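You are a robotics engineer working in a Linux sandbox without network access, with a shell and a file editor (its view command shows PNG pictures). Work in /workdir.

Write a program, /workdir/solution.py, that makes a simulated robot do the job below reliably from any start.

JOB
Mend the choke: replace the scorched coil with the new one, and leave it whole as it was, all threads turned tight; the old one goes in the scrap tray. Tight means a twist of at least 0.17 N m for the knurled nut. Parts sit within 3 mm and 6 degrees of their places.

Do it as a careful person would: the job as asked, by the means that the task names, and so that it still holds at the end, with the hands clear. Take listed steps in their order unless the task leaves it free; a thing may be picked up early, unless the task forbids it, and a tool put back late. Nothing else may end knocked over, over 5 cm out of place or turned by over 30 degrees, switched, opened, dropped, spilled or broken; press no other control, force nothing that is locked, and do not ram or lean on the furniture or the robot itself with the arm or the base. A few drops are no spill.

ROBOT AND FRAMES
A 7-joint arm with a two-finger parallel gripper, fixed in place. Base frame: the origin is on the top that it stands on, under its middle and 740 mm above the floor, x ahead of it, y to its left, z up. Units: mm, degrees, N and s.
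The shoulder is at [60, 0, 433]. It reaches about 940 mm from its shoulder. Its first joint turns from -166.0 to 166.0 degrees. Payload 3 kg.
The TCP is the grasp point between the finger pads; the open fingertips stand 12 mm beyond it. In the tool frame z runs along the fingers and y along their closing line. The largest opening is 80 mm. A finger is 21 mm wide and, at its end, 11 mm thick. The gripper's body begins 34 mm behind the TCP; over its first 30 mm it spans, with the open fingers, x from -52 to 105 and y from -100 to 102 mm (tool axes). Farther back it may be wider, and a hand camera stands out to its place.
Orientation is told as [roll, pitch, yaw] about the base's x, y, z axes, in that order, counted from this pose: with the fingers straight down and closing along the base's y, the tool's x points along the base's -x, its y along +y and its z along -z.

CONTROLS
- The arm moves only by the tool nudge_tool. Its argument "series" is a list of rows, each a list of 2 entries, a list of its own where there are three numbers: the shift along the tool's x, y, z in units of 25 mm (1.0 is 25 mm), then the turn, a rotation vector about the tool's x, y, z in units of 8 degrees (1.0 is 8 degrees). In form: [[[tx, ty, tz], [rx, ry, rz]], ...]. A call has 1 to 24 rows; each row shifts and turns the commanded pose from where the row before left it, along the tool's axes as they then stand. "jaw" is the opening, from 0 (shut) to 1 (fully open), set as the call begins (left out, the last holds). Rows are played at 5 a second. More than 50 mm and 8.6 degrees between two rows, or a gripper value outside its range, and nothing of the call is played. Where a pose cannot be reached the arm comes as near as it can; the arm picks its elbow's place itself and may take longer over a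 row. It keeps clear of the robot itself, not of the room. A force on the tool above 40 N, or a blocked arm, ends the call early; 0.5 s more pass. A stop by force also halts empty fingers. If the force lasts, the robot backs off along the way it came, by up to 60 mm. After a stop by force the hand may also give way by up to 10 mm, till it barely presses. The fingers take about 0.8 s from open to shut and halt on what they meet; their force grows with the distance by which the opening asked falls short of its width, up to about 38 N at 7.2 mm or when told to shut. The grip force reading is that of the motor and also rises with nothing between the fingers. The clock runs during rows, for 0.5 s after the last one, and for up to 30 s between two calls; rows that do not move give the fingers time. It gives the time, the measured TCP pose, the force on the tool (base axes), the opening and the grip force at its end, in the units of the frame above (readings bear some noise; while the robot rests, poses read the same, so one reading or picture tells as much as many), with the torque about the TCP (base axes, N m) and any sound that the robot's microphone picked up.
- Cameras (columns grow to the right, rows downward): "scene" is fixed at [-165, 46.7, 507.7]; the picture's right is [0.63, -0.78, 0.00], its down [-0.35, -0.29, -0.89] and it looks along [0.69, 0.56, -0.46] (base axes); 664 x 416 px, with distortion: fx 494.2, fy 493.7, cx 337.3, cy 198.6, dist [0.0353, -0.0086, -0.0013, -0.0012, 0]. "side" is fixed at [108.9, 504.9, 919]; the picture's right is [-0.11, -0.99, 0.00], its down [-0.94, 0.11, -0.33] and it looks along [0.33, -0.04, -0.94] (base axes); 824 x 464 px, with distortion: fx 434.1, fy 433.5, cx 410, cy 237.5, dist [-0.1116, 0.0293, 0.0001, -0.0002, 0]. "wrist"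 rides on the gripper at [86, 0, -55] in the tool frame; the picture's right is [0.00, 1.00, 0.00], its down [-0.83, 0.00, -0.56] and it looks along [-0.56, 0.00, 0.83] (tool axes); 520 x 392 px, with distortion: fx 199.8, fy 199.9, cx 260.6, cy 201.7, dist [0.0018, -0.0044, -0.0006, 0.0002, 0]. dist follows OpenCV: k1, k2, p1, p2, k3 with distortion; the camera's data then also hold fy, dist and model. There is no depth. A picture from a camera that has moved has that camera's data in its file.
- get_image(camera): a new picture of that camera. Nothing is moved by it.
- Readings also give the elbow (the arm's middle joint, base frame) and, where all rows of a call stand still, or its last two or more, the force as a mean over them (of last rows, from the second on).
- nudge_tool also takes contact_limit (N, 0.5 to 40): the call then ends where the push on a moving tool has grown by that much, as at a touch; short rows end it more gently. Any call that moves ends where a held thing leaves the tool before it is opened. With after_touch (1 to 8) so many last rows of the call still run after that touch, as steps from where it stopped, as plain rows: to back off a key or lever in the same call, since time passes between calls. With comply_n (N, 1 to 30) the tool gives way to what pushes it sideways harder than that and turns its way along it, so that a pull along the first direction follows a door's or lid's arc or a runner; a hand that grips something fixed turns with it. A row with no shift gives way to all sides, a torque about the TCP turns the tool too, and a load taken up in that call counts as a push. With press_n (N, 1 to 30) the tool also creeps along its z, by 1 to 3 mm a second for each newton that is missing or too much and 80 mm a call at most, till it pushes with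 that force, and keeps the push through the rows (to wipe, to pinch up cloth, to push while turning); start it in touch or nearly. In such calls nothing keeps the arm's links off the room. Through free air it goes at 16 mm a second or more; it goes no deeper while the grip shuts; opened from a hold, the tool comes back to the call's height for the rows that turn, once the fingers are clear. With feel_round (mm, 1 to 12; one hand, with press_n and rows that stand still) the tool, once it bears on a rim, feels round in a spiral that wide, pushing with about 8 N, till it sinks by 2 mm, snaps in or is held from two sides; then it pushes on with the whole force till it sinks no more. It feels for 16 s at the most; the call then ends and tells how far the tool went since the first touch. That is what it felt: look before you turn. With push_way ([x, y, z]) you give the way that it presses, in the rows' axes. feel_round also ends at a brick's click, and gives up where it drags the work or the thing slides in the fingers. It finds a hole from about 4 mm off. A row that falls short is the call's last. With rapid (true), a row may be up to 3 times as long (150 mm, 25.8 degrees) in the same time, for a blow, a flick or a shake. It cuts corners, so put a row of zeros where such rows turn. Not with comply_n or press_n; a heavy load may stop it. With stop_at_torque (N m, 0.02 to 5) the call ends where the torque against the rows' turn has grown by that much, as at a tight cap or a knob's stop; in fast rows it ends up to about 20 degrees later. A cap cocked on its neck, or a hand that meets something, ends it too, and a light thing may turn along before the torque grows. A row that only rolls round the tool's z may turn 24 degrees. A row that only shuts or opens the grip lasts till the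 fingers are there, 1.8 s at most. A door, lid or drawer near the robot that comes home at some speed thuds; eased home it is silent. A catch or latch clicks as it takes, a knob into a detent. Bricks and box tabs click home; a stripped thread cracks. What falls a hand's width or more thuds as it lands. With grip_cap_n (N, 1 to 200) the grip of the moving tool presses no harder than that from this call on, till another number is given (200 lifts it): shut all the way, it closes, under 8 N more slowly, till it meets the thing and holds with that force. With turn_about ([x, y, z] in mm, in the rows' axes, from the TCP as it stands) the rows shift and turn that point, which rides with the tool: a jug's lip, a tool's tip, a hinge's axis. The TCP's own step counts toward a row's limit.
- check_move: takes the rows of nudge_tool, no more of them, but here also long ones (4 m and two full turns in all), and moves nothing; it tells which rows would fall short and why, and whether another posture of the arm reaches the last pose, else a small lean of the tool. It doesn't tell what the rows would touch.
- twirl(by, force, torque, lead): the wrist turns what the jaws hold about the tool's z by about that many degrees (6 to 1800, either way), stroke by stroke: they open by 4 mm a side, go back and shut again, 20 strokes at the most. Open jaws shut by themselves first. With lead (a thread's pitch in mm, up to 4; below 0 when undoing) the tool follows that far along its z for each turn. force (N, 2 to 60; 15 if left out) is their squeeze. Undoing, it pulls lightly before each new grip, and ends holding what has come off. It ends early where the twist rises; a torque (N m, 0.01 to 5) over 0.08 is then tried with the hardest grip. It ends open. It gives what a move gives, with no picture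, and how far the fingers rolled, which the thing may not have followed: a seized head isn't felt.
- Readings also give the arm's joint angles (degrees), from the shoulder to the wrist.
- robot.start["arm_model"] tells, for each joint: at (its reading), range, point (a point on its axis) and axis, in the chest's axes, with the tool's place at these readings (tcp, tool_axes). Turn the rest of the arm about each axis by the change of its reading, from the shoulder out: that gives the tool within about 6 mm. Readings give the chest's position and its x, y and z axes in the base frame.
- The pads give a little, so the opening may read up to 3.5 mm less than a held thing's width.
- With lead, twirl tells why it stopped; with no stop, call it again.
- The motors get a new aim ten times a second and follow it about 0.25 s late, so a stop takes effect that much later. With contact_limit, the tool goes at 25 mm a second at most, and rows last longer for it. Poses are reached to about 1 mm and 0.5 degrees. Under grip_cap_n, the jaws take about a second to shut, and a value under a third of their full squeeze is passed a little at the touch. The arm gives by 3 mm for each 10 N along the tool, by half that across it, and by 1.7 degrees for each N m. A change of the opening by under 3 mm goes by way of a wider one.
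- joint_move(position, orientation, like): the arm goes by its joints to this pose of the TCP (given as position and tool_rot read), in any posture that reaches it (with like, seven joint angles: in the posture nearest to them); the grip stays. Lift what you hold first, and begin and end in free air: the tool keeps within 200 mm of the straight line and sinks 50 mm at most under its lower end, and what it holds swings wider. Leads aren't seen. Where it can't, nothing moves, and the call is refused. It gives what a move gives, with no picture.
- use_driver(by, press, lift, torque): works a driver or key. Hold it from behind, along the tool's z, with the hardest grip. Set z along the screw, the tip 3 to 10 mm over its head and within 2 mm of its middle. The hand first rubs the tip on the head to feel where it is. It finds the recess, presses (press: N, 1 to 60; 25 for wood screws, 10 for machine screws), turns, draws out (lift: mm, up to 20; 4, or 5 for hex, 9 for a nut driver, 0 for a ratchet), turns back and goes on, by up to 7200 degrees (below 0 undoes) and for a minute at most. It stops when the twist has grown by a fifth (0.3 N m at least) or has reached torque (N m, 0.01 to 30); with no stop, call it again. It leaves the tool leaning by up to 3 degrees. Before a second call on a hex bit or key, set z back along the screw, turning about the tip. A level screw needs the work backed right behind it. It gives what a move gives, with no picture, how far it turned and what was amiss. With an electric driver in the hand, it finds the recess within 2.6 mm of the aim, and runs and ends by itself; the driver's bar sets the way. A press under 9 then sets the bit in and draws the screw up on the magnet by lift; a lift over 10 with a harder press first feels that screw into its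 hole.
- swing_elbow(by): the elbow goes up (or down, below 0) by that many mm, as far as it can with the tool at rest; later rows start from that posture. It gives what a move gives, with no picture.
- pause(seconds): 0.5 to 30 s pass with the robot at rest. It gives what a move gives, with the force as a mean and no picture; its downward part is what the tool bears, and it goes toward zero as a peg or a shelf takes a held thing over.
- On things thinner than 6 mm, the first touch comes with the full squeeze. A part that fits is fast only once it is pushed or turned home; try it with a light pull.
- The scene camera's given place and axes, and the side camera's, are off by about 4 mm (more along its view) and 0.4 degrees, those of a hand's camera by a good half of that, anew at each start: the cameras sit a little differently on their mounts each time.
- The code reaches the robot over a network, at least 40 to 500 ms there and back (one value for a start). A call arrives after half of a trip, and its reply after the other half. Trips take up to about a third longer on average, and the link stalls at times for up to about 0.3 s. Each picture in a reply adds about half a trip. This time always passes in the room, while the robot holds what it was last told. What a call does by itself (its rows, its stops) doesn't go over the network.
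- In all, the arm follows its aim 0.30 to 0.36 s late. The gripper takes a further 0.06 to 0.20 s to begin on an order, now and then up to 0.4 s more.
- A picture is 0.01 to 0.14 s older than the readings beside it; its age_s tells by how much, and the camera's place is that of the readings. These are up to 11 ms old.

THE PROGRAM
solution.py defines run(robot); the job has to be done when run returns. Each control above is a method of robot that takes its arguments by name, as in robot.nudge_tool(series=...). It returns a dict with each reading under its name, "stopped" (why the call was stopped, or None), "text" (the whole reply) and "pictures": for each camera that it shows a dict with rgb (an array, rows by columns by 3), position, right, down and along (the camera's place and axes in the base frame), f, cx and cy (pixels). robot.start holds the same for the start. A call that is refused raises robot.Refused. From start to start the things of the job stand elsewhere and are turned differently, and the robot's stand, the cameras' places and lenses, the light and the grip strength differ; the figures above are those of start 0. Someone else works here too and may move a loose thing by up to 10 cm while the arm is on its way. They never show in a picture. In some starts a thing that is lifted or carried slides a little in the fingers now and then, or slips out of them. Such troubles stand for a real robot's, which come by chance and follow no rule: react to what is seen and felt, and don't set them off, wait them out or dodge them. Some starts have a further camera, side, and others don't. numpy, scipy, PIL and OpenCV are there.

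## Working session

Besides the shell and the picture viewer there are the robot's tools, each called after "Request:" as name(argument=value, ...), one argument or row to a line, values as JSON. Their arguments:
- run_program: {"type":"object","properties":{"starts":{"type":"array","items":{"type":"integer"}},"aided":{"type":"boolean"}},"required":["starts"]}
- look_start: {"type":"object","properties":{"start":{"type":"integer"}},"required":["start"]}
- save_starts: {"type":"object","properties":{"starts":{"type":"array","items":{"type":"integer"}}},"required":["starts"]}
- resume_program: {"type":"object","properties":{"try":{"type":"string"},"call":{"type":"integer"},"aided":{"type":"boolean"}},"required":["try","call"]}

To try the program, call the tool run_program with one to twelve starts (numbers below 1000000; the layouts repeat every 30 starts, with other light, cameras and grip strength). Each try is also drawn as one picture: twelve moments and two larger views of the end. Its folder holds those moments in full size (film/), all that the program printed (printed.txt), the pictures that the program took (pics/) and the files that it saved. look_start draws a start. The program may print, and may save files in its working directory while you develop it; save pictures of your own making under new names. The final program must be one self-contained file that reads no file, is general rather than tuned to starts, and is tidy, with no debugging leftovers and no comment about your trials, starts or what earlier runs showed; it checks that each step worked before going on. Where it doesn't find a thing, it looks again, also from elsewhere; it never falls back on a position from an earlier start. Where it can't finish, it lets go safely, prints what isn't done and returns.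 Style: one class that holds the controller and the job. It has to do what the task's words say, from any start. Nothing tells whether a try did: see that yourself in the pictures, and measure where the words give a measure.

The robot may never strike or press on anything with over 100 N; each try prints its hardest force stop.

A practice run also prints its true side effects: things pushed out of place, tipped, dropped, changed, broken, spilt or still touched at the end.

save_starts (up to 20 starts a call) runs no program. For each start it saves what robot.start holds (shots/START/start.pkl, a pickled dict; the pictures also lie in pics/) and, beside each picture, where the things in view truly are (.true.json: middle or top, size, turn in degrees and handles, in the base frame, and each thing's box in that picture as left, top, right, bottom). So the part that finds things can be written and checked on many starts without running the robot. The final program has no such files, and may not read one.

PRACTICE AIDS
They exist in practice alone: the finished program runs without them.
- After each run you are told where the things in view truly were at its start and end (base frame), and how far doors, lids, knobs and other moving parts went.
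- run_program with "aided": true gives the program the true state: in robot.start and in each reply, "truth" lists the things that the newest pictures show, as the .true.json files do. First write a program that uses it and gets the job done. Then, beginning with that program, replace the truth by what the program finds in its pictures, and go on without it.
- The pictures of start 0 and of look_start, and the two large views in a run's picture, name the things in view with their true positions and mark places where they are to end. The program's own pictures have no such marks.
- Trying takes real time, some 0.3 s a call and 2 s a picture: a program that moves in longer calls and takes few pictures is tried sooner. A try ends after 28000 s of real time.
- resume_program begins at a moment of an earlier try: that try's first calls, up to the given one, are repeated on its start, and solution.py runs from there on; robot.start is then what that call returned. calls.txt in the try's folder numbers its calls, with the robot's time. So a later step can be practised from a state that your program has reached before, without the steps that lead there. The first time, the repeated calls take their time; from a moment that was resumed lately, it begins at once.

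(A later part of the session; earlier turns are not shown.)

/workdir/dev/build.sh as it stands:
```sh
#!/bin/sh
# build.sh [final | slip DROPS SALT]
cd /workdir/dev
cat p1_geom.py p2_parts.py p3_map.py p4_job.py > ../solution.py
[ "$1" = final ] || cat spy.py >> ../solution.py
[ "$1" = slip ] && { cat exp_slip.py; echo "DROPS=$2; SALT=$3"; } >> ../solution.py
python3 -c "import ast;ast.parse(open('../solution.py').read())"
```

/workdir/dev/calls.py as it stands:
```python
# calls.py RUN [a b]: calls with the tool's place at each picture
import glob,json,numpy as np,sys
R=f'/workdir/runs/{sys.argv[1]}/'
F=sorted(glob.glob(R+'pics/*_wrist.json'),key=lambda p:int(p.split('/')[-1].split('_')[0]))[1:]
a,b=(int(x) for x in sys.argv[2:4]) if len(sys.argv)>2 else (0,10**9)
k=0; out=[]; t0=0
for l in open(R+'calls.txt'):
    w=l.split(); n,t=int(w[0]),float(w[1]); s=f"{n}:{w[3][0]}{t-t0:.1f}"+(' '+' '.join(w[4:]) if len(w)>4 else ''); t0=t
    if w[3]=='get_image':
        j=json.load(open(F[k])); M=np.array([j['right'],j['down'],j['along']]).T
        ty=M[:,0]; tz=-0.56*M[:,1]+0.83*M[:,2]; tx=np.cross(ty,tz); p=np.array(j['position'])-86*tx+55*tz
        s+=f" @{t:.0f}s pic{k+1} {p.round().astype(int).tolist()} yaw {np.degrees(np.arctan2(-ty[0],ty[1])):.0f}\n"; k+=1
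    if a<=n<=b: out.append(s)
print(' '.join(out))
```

```bash
cd /workdir && dev/build.sh final && cp solution.py dev/final_052.py && diff dev/final_044.py solution.py | grep '^[<>]' | cut -c1-120; awk 'length>100' solution.py | wc -l; python3 -m pyflakes solution.py 2>/dev/null
```

```text
> def nearest_alike(part, pose, other):
>     return min(alike(part, pose), key=lambda pose: np.abs(pose - other)[:3, :3].max())
> 
> 
> def swapped(pose, other):
>     """Whether a bar has its ends the other way round in one pose than in the other."""
>     return pose[:3, 0] @ other[:3, 0] < 0
> 
> 
<     faces += [(x, x, 0, y, z) for x, y in ((-52, 35), (-40, 90), (40, 90)) for z in (-70, -95)]
>     faces += [(side * x, side * x, 0, 90, z) for side in (-1, 1)
>               for x, z in ((45, -52), (50, -61), (54, -70), (54, -95))]
>         if kind == "usual" and not part.round:
>             price += 30 * swapped(pose, part.pose)
<         self.aim, self.doubt = self.tool(), 0.1
>         self.aim, self.doubt, self.cramps = self.tool(), 0.1, 0
>     def raise_elbow(self):
>         """Rows let the elbow drift to one side, where it can bring the arm against the robot."""
>         for _ in range(2):
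>             with suppress(self.robot.Refused):
>                 self.robot.swing_elbow(by=400)
>         self.play([self.aim])
> 
>                 self.raise_elbow()
<         part.pose, part.place = best.pose, "bench"
>         part.pose = best.pose if part.pose is None else nearest_alike(part, best.pose, part.pose)
>         part.place = "bench"
<         pose = min(alike(part, pose), key=tilt)
>         pose = min(alike(part, pose), key=lambda pose: tilt(pose) + swapped(pose, part.pose))
<         pose = min(alike(part, part.pose), key=lambda pose: np.abs(pose - grasp.pose)[:3, :3].max())
>         pose = nearest_alike(part, part.pose, grasp.pose)
>         if not part.round and swapped(grasp.pose, part.pose):
>             part.facing += 180
>     def feel_for_post(self):
>         """Let the held part feel round for its post.  Feeling that finds no end may have dragged
>         the choke aside; that is False for a nut, which cannot be turned off its middle."""
>         self.play([self.aim] * 2, press_n=8, feel_round=4)
>         return bool(self.reading["stopped"]) or not self.held.threaded
> 
<             if not touched or self.foot_height() < part.entry - 2.5:
>             if not touched or part.round or self.foot_height() < part.entry - 2.5:
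<             if not touched:
<                 break
<             if part.round and self.foot_height() > foot[2] + 3:
<                 self.play([self.aim] * 2, press_n=8, feel_round=4)
<             if self.is_down():
>             if touched and part.round and self.foot_height() > foot[2] + 3:
>                 touched = self.feel_for_post()
>             if touched and self.is_down():
>             if not touched:
>                 break
>             if self.reading["stopped"]:
>                 raise Setback("the nut does not run freely")
<         """Open the empty fingers and lift them clear."""
<         cramped = self.fell_short() and not self.held
>         """Open the empty fingers and lift them clear.  If the arm is cramped it takes up a better
>         posture; with a part in the hand it first tries to do so without lifting it high."""
>         cramped = self.fell_short()
>         self.cramps = self.cramps + 1 if cramped or self.fell_short() else 0
<             self.untwist(cramped)
>             if self.cramps:
>                 self.raise_elbow()
>             self.untwist(self.cramps > (2 if self.held else 0))
0
```

Request:
run_program(
  starts=[94,97,100,101,102,103,104,105,109,117],
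)

```text
start 94: the program ran to its end; ended at 942 s after 443 calls; force stops 0; side effects: none; picture: runs/052_start94/film.png
truly, at the start (base frame, mm): choke core middle [343.0, 49.0, 57.0], turned 43.0 degrees; red choke coil middle [299.0, 8.0, 39.0], turned 43.0 degrees; spacer ring middle [299.0, 8.0, 62.0], turned 43.0 degrees; new coil middle [579.0, 32.0, 17.0], turned 33.0 degrees; spacer ring middle [343.0, 49.0, 62.0], turned 43.0 degrees; blue choke coil middle [387.0, 90.0, 39.0], turned 43.0 degrees; spacer ring middle [387.0, 90.0, 62.0], turned 43.0 degrees; iron yoke middle [343.0, 49.0, 74.0], turned 43.0 degrees; insulating bar middle [343.0, 49.0, 86.0], turned 43.0 degrees; clamp bar middle [343.0, 49.0, 96.0], turned 43.0 degrees; knurled nut middle [269.0, -20.0, 111.0], turned 43.0 degrees; knurled nut middle [418.0, 118.0, 111.0], turned 43.0 degrees; scorched coil middle [343.0, 49.0, 39.0], turned 43.0 degrees; scrap tray top [771.0, 29.0, 4.0], turned 10.0 degrees
truly, at the end (base frame, mm): choke core middle [340.0, 50.0, 57.0], turned 42.0 degrees; red choke coil middle [295.0, 10.0, 39.0], turned 42.0 degrees; spacer ring middle [295.0, 10.0, 62.0], turned 42.0 degrees; new coil middle [339.0, 50.0, 39.0], turned 130.0 degrees; spacer ring middle [340.0, 51.0, 62.0], turned 42.0 degrees; blue choke coil middle [384.0, 91.0, 39.0], turned 42.0 degrees; spacer ring middle [384.0, 91.0, 62.0], turned 42.0 degrees; iron yoke middle [340.0, 51.0, 74.0], turned 42.0 degrees; insulating bar middle [340.0, 50.0, 86.0], turned 42.0 degrees; clamp bar middle [340.0, 50.0, 96.0], turned 42.0 degrees; knurled nut middle [264.0, -18.0, 111.0], turned -119.0 degrees; knurled nut middle [415.0, 119.0, 111.0], turned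 -121.0 degrees; scorched coil middle [771.0, 33.0, 21.0], turned 41.0 degrees; scrap tray top [771.0, 29.0, 4.0], turned 10.0 degrees; leaflet middle [539.0, 350.0, 133.0], turned -11.0 degrees
The choke is mended and the scorched coil is in the tray.

start 97: the program ran to its end; ended at 1315 s after 535 calls; force stops 0; side effects: none; picture: runs/052_start97/film.png
truly, at the start (base frame, mm): choke core middle [669.0, -39.0, 57.0], turned -140.0 degrees; red choke coil middle [714.0, 0.0, 39.0], turned -140.0 degrees; spacer ring middle [714.0, 0.0, 62.0], turned -140.0 degrees; new coil middle [379.0, 51.0, 17.0], turned -1.0 degrees; spacer ring middle [669.0, -39.0, 62.0], turned -140.0 degrees; blue choke coil middle [623.0, -78.0, 39.0], turned -140.0 degrees; spacer ring middle [623.0, -78.0, 62.0], turned -140.0 degrees; iron yoke middle [669.0, -39.0, 74.0], turned -140.0 degrees; insulating bar middle [669.0, -39.0, 86.0], turned -140.0 degrees; clamp bar middle [669.0, -39.0, 96.0], turned -140.0 degrees; knurled nut middle [746.0, 27.0, 111.0], turned -140.0 degrees; knurled nut middle [591.0, -105.0, 111.0], turned -140.0 degrees; scorched coil middle [669.0, -39.0, 39.0], turned -140.0 degrees; scrap tray top [204.0, -131.0, 4.0], turned -164.0 degrees
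truly, at the end (base frame, mm): choke core middle [673.0, -42.0, 57.0], turned -137.0 degrees; red choke coil middle [716.0, -1.0, 39.0], turned -137.0 degrees; spacer ring middle [716.0, -1.0, 62.0], turned -137.0 degrees; new coil middle [379.0, 51.0, 17.0], turned -1.0 degrees; spacer ring middle [672.0, -41.0, 62.0], turned -138.0 degrees; blue choke coil middle [628.0, -82.0, 39.0], turned -138.0 degrees; spacer ring middle [628.0, -82.0, 62.0], turned -138.0 degrees; iron yoke middle [673.0, -42.0, 74.0], turned -137.0 degrees; insulating bar middle [673.0, -42.0, 86.0], turned -137.0 degrees; clamp bar middle [673.0, -42.0, 96.0], turned -137.0 degrees; knurled nut middle [747.0, 27.0, 111.0], turned -137.0 degrees; knurled nut middle [591.0, -95.0, 18.0], turned -45.0 degrees; scorched coil middle [672.0, -41.0, 39.0], turned -138.0 degrees; scrap tray top [204.0, -131.0, 4.0], turned -164.0 degrees; leaflet middle [583.0, -306.0, 133.0], turned 178.0 degrees
Not done: taking off the knurled nut, and all that follows it: the knurled nut is nowhere to be seen.

start 100: the program ran to its end; ended at 1224 s after 573 calls; force stops 0; side effects: none; picture: runs/052_start100/film.png
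truly, at the start (base frame, mm): choke core middle [662.0, 504.0, 57.0], turned -84.0 degrees; red choke coil middle [655.0, 564.0, 39.0], turned -84.0 degrees; spacer ring middle [655.0, 564.0, 62.0], turned -84.0 degrees; new coil middle [369.0, 449.0, 17.0], turned 88.0 degrees; spacer ring middle [662.0, 504.0, 62.0], turned -84.0 degrees; blue choke coil middle [668.0, 445.0, 39.0], turned -84.0 degrees; spacer ring middle [668.0, 445.0, 62.0], turned -84.0 degrees; iron yoke middle [662.0, 504.0, 74.0], turned -84.0 degrees; insulating bar middle [662.0, 504.0, 86.0], turned -84.0 degrees; clamp bar middle [662.0, 504.0, 96.0], turned -84.0 degrees; knurled nut middle [650.0, 606.0, 111.0], turned -84.0 degrees; knurled nut middle [673.0, 403.0, 111.0], turned -84.0 degrees; scorched coil middle [662.0, 504.0, 39.0], turned -84.0 degrees; scrap tray top [472.0, 301.0, 4.0], turned -39.0 degrees; parts bin middle [520.0, -95.0, 45.0], turned -135.0 degrees; cable tie packet middle [534.0, -109.0, 30.0], turned -139.0 degrees
truly, at the end (base frame, mm): choke core middle [658.0, 500.0, 57.0], turned -84.0 degrees; red choke coil middle [651.0, 560.0, 39.0], turned -84.0 degrees; spacer ring middle [651.0, 560.0, 62.0], turned -84.0 degrees; new coil middle [659.0, 500.0, 39.0], turned 159.0 degrees; spacer ring middle [658.0, 501.0, 62.0], turned -83.0 degrees; blue choke coil middle [665.0, 441.0, 39.0], turned -84.0 degrees; spacer ring middle [665.0, 441.0, 62.0], turned -84.0 degrees; iron yoke middle [657.0, 501.0, 74.0], turned -84.0 degrees; insulating bar middle [658.0, 501.0, 86.0], turned -84.0 degrees; clamp bar middle [659.0, 501.0, 96.0], turned -84.0 degrees; knurled nut middle [647.0, 602.0, 111.0], turned 110.0 degrees; knurled nut middle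 [669.0, 399.0, 111.0], turned -18.0 degrees; scorched coil middle [474.0, 300.0, 21.0], turned -85.0 degrees; scrap tray top [473.0, 301.0, 4.0], turned -39.0 degrees; leaflet middle [755.0, 189.0, 133.0], turned -142.0 degrees; scrap tray middle [473.0, 301.0, 15.0], turned -39.0 degrees
The choke is mended and the scorched coil is in the tray.

start 101: the program ran to its end; ended at 745 s after 370 calls; force stops 0; side effects: none; picture: runs/052_start101/film.png
truly, at the start (base frame, mm): choke core middle [597.0, 406.0, 57.0], turned -169.0 degrees; red choke coil middle [656.0, 417.0, 39.0], turned -169.0 degrees; spacer ring middle [656.0, 417.0, 62.0], turned -169.0 degrees; new coil middle [373.0, 417.0, 17.0], turned -22.0 degrees; spacer ring middle [597.0, 406.0, 62.0], turned -169.0 degrees; blue choke coil middle [538.0, 394.0, 39.0], turned -169.0 degrees; spacer ring middle [538.0, 394.0, 62.0], turned -169.0 degrees; iron yoke middle [597.0, 406.0, 74.0], turned -169.0 degrees; insulating bar middle [597.0, 406.0, 86.0], turned -169.0 degrees; clamp bar middle [597.0, 406.0, 96.0], turned -169.0 degrees; knurled nut middle [697.0, 426.0, 111.0], turned -169.0 degrees; knurled nut middle [497.0, 385.0, 111.0], turned -169.0 degrees; scorched coil middle [597.0, 406.0, 39.0], turned -169.0 degrees; scrap tray top [424.0, 198.0, 4.0], turned -158.0 degrees; scrap tray middle [424.0, 198.0, 15.0], turned -158.0 degrees
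truly, at the end (base frame, mm): choke core middle [597.0, 405.0, 57.0], turned -169.0 degrees; red choke coil middle [656.0, 417.0, 39.0], turned -169.0 degrees; spacer ring middle [656.0, 417.0, 62.0], turned -169.0 degrees; new coil middle [597.0, 406.0, 39.0], turned 10.0 degrees; spacer ring middle [596.0, 406.0, 62.0], turned -168.0 degrees; blue choke coil middle [538.0, 394.0, 39.0], turned -169.0 degrees; spacer ring middle [538.0, 394.0, 62.0], turned -169.0 degrees; iron yoke middle [597.0, 406.0, 74.0], turned -169.0 degrees; insulating bar middle [597.0, 406.0, 86.0], turned -169.0 degrees; clamp bar middle [597.0, 406.0, 96.0], turned -169.0 degrees; knurled nut middle [697.0, 426.0, 111.0], turned 12.0 degrees; knurled nut middle [497.0, 385.0, 111.0], turned 42.0 degrees; scorched coil middle [424.0, 196.0, 21.0], turned -168.0 degrees; scrap tray top [424.0, 198.0, 4.0], turned -158.0 degrees; scrap tray middle [424.0, 198.0, 15.0], turned -158.0 degrees; leaflet middle [734.0, 148.0, 133.0], turned -126.0 degrees
The choke is mended and the scorched coil is in the tray.

start 102: the program ran to its end; ended at 995 s after 462 calls; force stops 0; side effects: none; picture: runs/052_start102/film.png
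truly, at the start (base frame, mm): choke core middle [52.0, 729.0, 57.0], turned -118.0 degrees; red choke coil middle [80.0, 782.0, 39.0], turned -118.0 degrees; spacer ring middle [80.0, 782.0, 62.0], turned -118.0 degrees; new coil middle [13.0, 549.0, 17.0], turned -30.0 degrees; spacer ring middle [52.0, 729.0, 62.0], turned -118.0 degrees; blue choke coil middle [24.0, 676.0, 39.0], turned -118.0 degrees; spacer ring middle [24.0, 676.0, 62.0], turned -118.0 degrees; iron yoke middle [52.0, 729.0, 74.0], turned -118.0 degrees; insulating bar middle [52.0, 729.0, 86.0], turned -118.0 degrees; clamp bar middle [52.0, 729.0, 96.0], turned -118.0 degrees; knurled nut middle [100.0, 819.0, 111.0], turned -118.0 degrees; knurled nut middle [4.0, 639.0, 111.0], turned -118.0 degrees; scorched coil middle [52.0, 729.0, 39.0], turned -118.0 degrees; scrap tray top [91.0, 421.0, 4.0], turned -94.0 degrees; scrap tray middle [91.0, 421.0, 15.0], turned -94.0 degrees
truly, at the end (base frame, mm): choke core middle [47.0, 730.0, 57.0], turned -116.0 degrees; red choke coil middle [74.0, 784.0, 39.0], turned -116.0 degrees; spacer ring middle [74.0, 784.0, 62.0], turned -116.0 degrees; new coil middle [47.0, 731.0, 39.0], turned 9.0 degrees; spacer ring middle [48.0, 730.0, 62.0], turned -117.0 degrees; blue choke coil middle [20.0, 677.0, 39.0], turned -117.0 degrees; spacer ring middle [20.0, 677.0, 62.0], turned -117.0 degrees; iron yoke middle [47.0, 731.0, 74.0], turned -116.0 degrees; insulating bar middle [47.0, 731.0, 86.0], turned -116.0 degrees; clamp bar middle [47.0, 730.0, 96.0], turned -116.0 degrees; knurled nut middle [92.0, 822.0, 111.0], turned 78.0 degrees; knurled nut middle [2.0, 639.0, 111.0], turned 97.0 degrees; scorched coil middle [90.0, 421.0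, 21.0], turned -151.0 degrees; scrap tray top [91.0, 421.0, 4.0], turned -94.0 degrees; leaflet middle [357.0, 800.0, 133.0], turned -74.0 degrees; scrap tray middle [91.0, 421.0, 15.0], turned -94.0 degrees
The choke is mended and the scorched coil is in the tray.

start 103: the program ran to its end; ended at 737 s after 362 calls; force stops 0; side effects: none; picture: runs/052_start103/film.png
truly, at the start (base frame, mm): choke core middle [566.0, 424.0, 57.0], turned -82.0 degrees; red choke coil middle [557.0, 483.0, 39.0], turned -82.0 degrees; spacer ring middle [557.0, 483.0, 62.0], turned -82.0 degrees; new coil middle [346.0, 406.0, 17.0], turned 94.0 degrees; spacer ring middle [566.0, 424.0, 62.0], turned -82.0 degrees; blue choke coil middle [574.0, 365.0, 39.0], turned -82.0 degrees; spacer ring middle [574.0, 365.0, 62.0], turned -82.0 degrees; iron yoke middle [566.0, 424.0, 74.0], turned -82.0 degrees; insulating bar middle [566.0, 424.0, 86.0], turned -82.0 degrees; clamp bar middle [566.0, 424.0, 96.0], turned -82.0 degrees; knurled nut middle [551.0, 525.0, 111.0], turned -82.0 degrees; knurled nut middle [580.0, 323.0, 111.0], turned -82.0 degrees; scorched coil middle [566.0, 424.0, 39.0], turned -82.0 degrees; scrap tray top [411.0, 243.0, 4.0], turned -114.0 degrees
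truly, at the end (base frame, mm): choke core middle [564.0, 424.0, 57.0], turned -82.0 degrees; red choke coil middle [556.0, 483.0, 39.0], turned -82.0 degrees; spacer ring middle [556.0, 483.0, 62.0], turned -82.0 degrees; new coil middle [564.0, 424.0, 39.0], turned 31.0 degrees; spacer ring middle [565.0, 424.0, 62.0], turned -82.0 degrees; blue choke coil middle [573.0, 364.0, 39.0], turned -82.0 degrees; spacer ring middle [573.0, 364.0, 62.0], turned -82.0 degrees; iron yoke middle [564.0, 424.0, 74.0], turned -82.0 degrees; insulating bar middle [564.0, 424.0, 86.0], turned -82.0 degrees; clamp bar middle [565.0, 423.0, 96.0], turned -82.0 degrees; knurled nut middle [549.0, 525.0, 111.0], turned 109.0 degrees; knurled nut middle [579.0, 323.0, 111.0], turned 122.0 degrees; scorched coil middle [411.0, 242.0, 21.0], turned -82.0 degrees; scrap tray top [411.0, 243.0, 4.0], turned -114.0 degrees; leaflet middle [816.0, 218.0, 133.0], turned -138.0 degrees; scrap tray middle [411.0, 243.0, 15.0], turned -114.0 degrees
The choke is mended and the scorched coil is in the tray.

start 104: the program ran to its end; ended at 982 s after 514 calls; force stops 1, the hardest at 40 N; side effects: none; picture: runs/052_start104/film.png
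truly, at the start (base frame, mm): choke core middle [555.0, 515.0, 57.0], turned -139.0 degrees; red choke coil middle [601.0, 554.0, 39.0], turned -139.0 degrees; spacer ring middle [601.0, 554.0, 62.0], turned -139.0 degrees; new coil middle [392.0, 404.0, 17.0], turned -103.0 degrees; spacer ring middle [555.0, 515.0, 62.0], turned -139.0 degrees; blue choke coil middle [510.0, 476.0, 39.0], turned -139.0 degrees; spacer ring middle [510.0, 476.0, 62.0], turned -139.0 degrees; iron yoke middle [555.0, 515.0, 74.0], turned -139.0 degrees; insulating bar middle [555.0, 515.0, 86.0], turned -139.0 degrees; clamp bar middle [555.0, 515.0, 96.0], turned -139.0 degrees; knurled nut middle [633.0, 581.0, 111.0], turned -139.0 degrees; knurled nut middle [478.0, 448.0, 111.0], turned -139.0 degrees; scorched coil middle [555.0, 515.0, 39.0], turned -139.0 degrees; scrap tray top [340.0, 289.0, 4.0], turned -131.0 degrees; scrap tray middle [340.0, 289.0, 15.0], turned -131.0 degrees; parts bin middle [520.0, -95.0, 45.0], turned -135.0 degrees
truly, at the end (base frame, mm): choke core middle [555.0, 512.0, 57.0], turned -138.0 degrees; red choke coil middle [600.0, 552.0, 39.0], turned -138.0 degrees; spacer ring middle [600.0, 552.0, 62.0], turned -138.0 degrees; new coil middle [556.0, 512.0, 39.0], turned -51.0 degrees; spacer ring middle [555.0, 512.0, 62.0], turned -139.0 degrees; blue choke coil middle [510.0, 472.0, 39.0], turned -138.0 degrees; spacer ring middle [510.0, 472.0, 62.0], turned -138.0 degrees; iron yoke middle [555.0, 513.0, 74.0], turned -138.0 degrees; insulating bar middle [555.0, 513.0, 86.0], turned -138.0 degrees; clamp bar middle [555.0, 512.0, 96.0], turned -138.0 degrees; knurled nut middle [631.0, 580.0, 111.0], turned 61.0 degrees; knurled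 nut middle [479.0, 444.0, 111.0], turned 73.0 degrees; scorched coil middle [340.0, 288.0, 21.0], turned -139.0 degrees; scrap tray top [340.0, 289.0, 4.0], turned -131.0 degrees; leaflet middle [763.0, 372.0, 133.0], turned -130.0 degrees; scrap tray middle [340.0, 289.0, 15.0], turned -131.0 degrees
The choke is mended and the scorched coil is in the tray.

start 105: the program ran to its end; ended at 872 s after 447 calls; force stops 0; side effects: none; picture: runs/052_start105/film.png
truly, at the start (base frame, mm): choke core middle [619.0, 471.0, 57.0], turned -136.0 degrees; red choke coil middle [662.0, 512.0, 39.0], turned -136.0 degrees; spacer ring middle [662.0, 512.0, 62.0], turned -136.0 degrees; new coil middle [407.0, 403.0, 17.0], turned 70.0 degrees; spacer ring middle [619.0, 471.0, 62.0], turned -136.0 degrees; blue choke coil middle [576.0, 429.0, 39.0], turned -136.0 degrees; spacer ring middle [576.0, 429.0, 62.0], turned -136.0 degrees; iron yoke middle [619.0, 471.0, 74.0], turned -136.0 degrees; insulating bar middle [619.0, 471.0, 86.0], turned -136.0 degrees; clamp bar middle [619.0, 471.0, 96.0], turned -136.0 degrees; knurled nut middle [692.0, 542.0, 111.0], turned -136.0 degrees; knurled nut middle [546.0, 399.0, 111.0], turned -136.0 degrees; scorched coil middle [619.0, 471.0, 39.0], turned -136.0 degrees; scrap tray top [460.0, 247.0, 4.0], turned -133.0 degrees
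truly, at the end (base frame, mm): choke core middle [615.0, 469.0, 57.0], turned -136.0 degrees; red choke coil middle [658.0, 511.0, 39.0], turned -136.0 degrees; spacer ring middle [658.0, 511.0, 62.0], turned -136.0 degrees; new coil middle [615.0, 470.0, 39.0], turned 124.0 degrees; spacer ring middle [615.0, 469.0, 62.0], turned -136.0 degrees; blue choke coil middle [573.0, 427.0, 39.0], turned -136.0 degrees; spacer ring middle [573.0, 427.0, 62.0], turned -136.0 degrees; iron yoke middle [615.0, 469.0, 74.0], turned -136.0 degrees; insulating bar middle [615.0, 470.0, 86.0], turned -136.0 degrees; clamp bar middle [616.0, 469.0, 96.0], turned -136.0 degrees; knurled nut middle [688.0, 540.0, 111.0], turned 63.0 degrees; knurled nut middle [542.0, 398.0, 111.0], turned 71.0 degrees; scorched coil middle [460.0, 248.0, 21.0], turned -105.0 degrees; scrap tray top [460.0, 247.0, 4.0], turned -133.0 degrees; leaflet middle [791.0, 212.0, 133.0], turned -146.0 degrees; scrap tray middle [460.0, 247.0, 15.0], turned -133.0 degrees
The choke is mended and the scorched coil is in the tray.

start 109: the program ran to its end; ended at 778 s after 368 calls; force stops 0; side effects: none; picture: runs/052_start109/film.png
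truly, at the start (base frame, mm): choke core middle [241.0, 380.0, 57.0], turned 69.0 degrees; red choke coil middle [220.0, 324.0, 39.0], turned 69.0 degrees; spacer ring middle [220.0, 324.0, 62.0], turned 69.0 degrees; new coil middle [555.0, 489.0, 17.0], turned -54.0 degrees; spacer ring middle [241.0, 380.0, 62.0], turned 69.0 degrees; blue choke coil middle [263.0, 436.0, 39.0], turned 69.0 degrees; spacer ring middle [263.0, 436.0, 62.0], turned 69.0 degrees; iron yoke middle [241.0, 380.0, 74.0], turned 69.0 degrees; insulating bar middle [241.0, 380.0, 86.0], turned 69.0 degrees; clamp bar middle [241.0, 380.0, 96.0], turned 69.0 degrees; knurled nut middle [205.0, 285.0, 111.0], turned 69.0 degrees; knurled nut middle [278.0, 475.0, 111.0], turned 69.0 degrees; scorched coil middle [241.0, 380.0, 39.0], turned 69.0 degrees; scrap tray top [430.0, 524.0, 4.0], turned 121.0 degrees; leaflet middle [63.0, 530.0, 133.0], turned 41.0 degrees; wire reel middle [-276.0, 361.0, 40.0], turned 65.0 degrees
truly, at the end (base frame, mm): choke core middle [241.0, 380.0, 57.0], turned 69.0 degrees; red choke coil middle [220.0, 324.0, 39.0], turned 69.0 degrees; spacer ring middle [220.0, 324.0, 62.0], turned 69.0 degrees; new coil middle [241.0, 380.0, 39.0], turned -50.0 degrees; spacer ring middle [241.0, 380.0, 62.0], turned 69.0 degrees; blue choke coil middle [262.0, 436.0, 39.0], turned 69.0 degrees; spacer ring middle [262.0, 436.0, 62.0], turned 69.0 degrees; iron yoke middle [241.0, 380.0, 74.0], turned 69.0 degrees; insulating bar middle [241.0, 379.0, 86.0], turned 69.0 degrees; clamp bar middle [241.0, 381.0, 96.0], turned 69.0 degrees; knurled nut middle [205.0, 284.0, 111.0], turned -89.0 degrees; knurled nut middle [277.0, 475.0, 111.0], turned -95.0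 degrees; scorched coil middle [428.0, 527.0, 21.0], turned 69.0 degrees; scrap tray top [430.0, 525.0, 4.0], turned 121.0 degrees; leaflet middle [63.0, 530.0, 133.0], turned 41.0 degrees; scrap tray middle [430.0, 525.0, 15.0], turned 121.0 degrees
The choke is mended and the scorched coil is in the tray.

start 117: the program ran to its end; ended at 1592 s after 705 calls; force stops 2, the hardest at 40 N; side effects: none; picture: runs/052_start117/film.png
truly, at the start (base frame, mm): choke core middle [234.0, 280.0, 57.0], turned 4.0 degrees; red choke coil middle [174.0, 275.0, 39.0], turned 4.0 degrees; spacer ring middle [174.0, 275.0, 62.0], turned 4.0 degrees; new coil middle [456.0, 444.0, 17.0], turned -26.0 degrees; spacer ring middle [234.0, 280.0, 62.0], turned 4.0 degrees; blue choke coil middle [293.0, 285.0, 39.0], turned 4.0 degrees; spacer ring middle [293.0, 285.0, 62.0], turned 4.0 degrees; iron yoke middle [234.0, 280.0, 74.0], turned 4.0 degrees; insulating bar middle [234.0, 280.0, 86.0], turned 4.0 degrees; clamp bar middle [234.0, 280.0, 96.0], turned 4.0 degrees; knurled nut middle [132.0, 272.0, 111.0], turned 4.0 degrees; knurled nut middle [335.0, 288.0, 111.0], turned 4.0 degrees; scorched coil middle [234.0, 280.0, 39.0], turned 4.0 degrees; scrap tray top [424.0, 587.0, 4.0], turned -158.0 degrees; leaflet middle [36.0, 582.0, 133.0], turned 46.0 degrees; wire reel middle [-276.0, 361.0, 40.0], turned 65.0 degrees
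truly, at the end (base frame, mm): choke core middle [230.0, 281.0, 57.0], turned 5.0 degrees; red choke coil middle [171.0, 276.0, 39.0], turned 5.0 degrees; spacer ring middle [171.0, 276.0, 62.0], turned 5.0 degrees; new coil middle [231.0, 281.0, 39.0], turned -50.0 degrees; spacer ring middle [231.0, 281.0, 62.0], turned 5.0 degrees; blue choke coil middle [290.0, 286.0, 39.0], turned 5.0 degrees; spacer ring middle [290.0, 286.0, 62.0], turned 5.0 degrees; iron yoke middle [231.0, 281.0, 74.0], turned 5.0 degrees; insulating bar middle [230.0, 282.0, 86.0], turned 5.0 degrees; clamp bar middle [229.0, 281.0, 96.0], turned 5.0 degrees; knurled nut middle [129.0, 273.0, 111.0], turned -162.0 degrees; knurled nut middle [332.0, 290.0, 111.0], turned -20.0 degrees; scorched coil middle [428.0, 587.0, 21.0], turned 4.0 degrees; scrap tray top [424.0, 587.0, 4.0], turned -158.0 degrees; leaflet middle [36.0, 582.0, 133.0], turned 46.0 degrees; scrap tray middle [424.0, 587.0, 15.0], turned -158.0 degrees
The choke is mended and the scorched coil is in the tray.
```

```bash
cd /workdir && python3 dev/calls.py 052_start97 20 135 | cut -c1-200 | head -50
```

```text
20:g0.4 @46s pic7 [670, -37, 176] yaw 40
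 21:n2.2 22:n1.3 23:g0.4 @50s pic8 [670, -38, 176] yaw -50
 24:n7.5 25:n2.3 26:g0.4 @60s pic9 [591, -104, 161] yaw -109
 27:n4.5 28:n1.8 29:n4.0 30:n4.1 31:n4.4 32:n4.1 33:n4.3 34:n4.0 35:n4.5 36:n4.0 37:n4.3 38:n4.7 39:n4.4 40:n4.1 41:n4.4 42:n4.1 43:n4.2 44:n1.5 45:n1.6 46:n1.9 47:n2.7 48:n1.9 49:n1.5 50:n1.9 51:g0.4
 52:n2.1 53:n1.2 54:g0.4 @147s pic11 [530, 30, 166] yaw 99
 55:n2.1 56:n1.3 57:g0.4 @150s pic12 [531, 31, 166] yaw 9
 58:n2.0 59:n1.3 60:g0.4 @154s pic13 [531, 30, 166] yaw -81
 61:n21.5 62:g0.4 @176s pic14 [580, -80, 166] yaw -94
 63:n2.0 64:n1.3 65:g0.4 @180s pic15 [581, -79, 165] yaw -4
 66:n2.0 67:n1.3 68:g0.4 @184s pic16 [581, -78, 166] yaw 86
 69:n2.1 70:n1.2 71:g0.5 @187s pic17 [580, -79, 166] yaw 176
 72:n22.3 73:n1.7 74:n5.9 75:n2.0 76:n2.0 77:n2.0 78:n1.9 79:n1.8 80:n1.8 81:n1.7 82:n1.8 83:g0.4 @233s pic18 [700, -110, 167] yaw -95
 84:n2.1 85:n1.2 86:g0.5 @236s pic19 [701, -109, 167] yaw -5
 87:n2.0 88:n1.3 89:g0.4 @240s pic20 [700, -108, 167] yaw 85
 90:n2.1 91:n1.2 92:g0.4 @244s pic21 [700, -109, 166] yaw 175
 93:n25.3 94:g0.4 @270s pic22 [689, -50, 165] yaw -180
 95:n2.0 96:n1.3 97:g0.4 @273s pic23 [690, -50, 166] yaw 91
 98:n2.0 99:n1.3 100:g0.4 @277s pic24 [691, -50, 166] yaw 1
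 101:n3.0 102:n1.2 103:g0.4 @282s pic25 [690, -50, 166] yaw -89
 104:n11.1 105:n1.6 106:g0.5 @295s pic26 [700, -150, 332] yaw -98
 107:n2.2 108:n1.3 109:g0.4 @299s pic27 [701, -149, 332] yaw -8
 110:n2.0 111:n1.3 112:g0.4 @302s pic28 [700, -148, 331] yaw 82
 113:n2.1 114:n1.2 115:g0.5 @306s pic29 [700, -149, 331] yaw 172
 116:n13.7 117:g0.4 @320s pic30 [394, 35, 166] yaw -169
 118:n2.0 119:n1.3 120:g0.4 @324s pic31 [395, 36, 166] yaw 101
 121:n2.0 122:n1.3 123:g0.4 @328s pic32 [397, 36, 166] yaw 11
 124:n2.0 125:n1.3 126:g0.4 @331s pic33 [397, 35, 165] yaw -79
 127:n9.2 128:n3.3 129:g0.4 @344s pic34 [700, -110, 200] yaw -95
 130:n2.8 131:j5.2 132:n1.8 133:n3.3 134:g0.4 @358s pic35 [701, -109, 202] yaw -5
 135:n2.1
```

View /workdir/runs/052_start97/film.png

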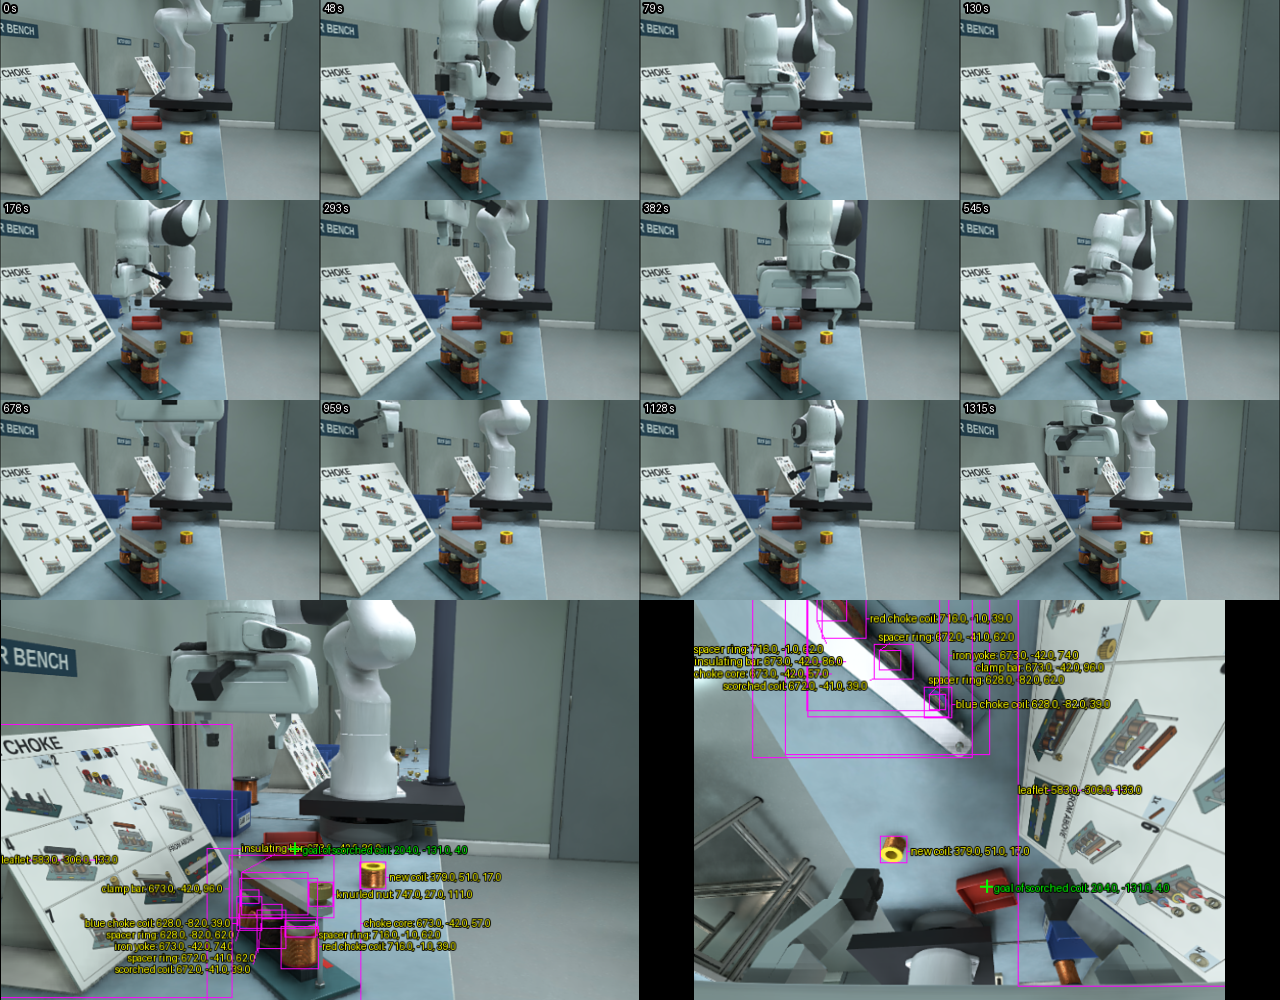

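```bash
cd /workdir && cmp solution.py dev/final_052.py && echo same && wc -l dev/p*.py solution.py && ls runs | tail -15
```

```text
same
   402 dev/p1_geom.py
    95 dev/p2_parts.py
   136 dev/p3_map.py
  1331 dev/p4_job.py
     7 dev/pics.py
  1964 solution.py
  3935 total
049_start95
049_start96
049_start99
050_start82
051_start82
052_start100
052_start101
052_start102
052_start103
052_start104
052_start105
052_start109
052_start117
052_start94
052_start97
```

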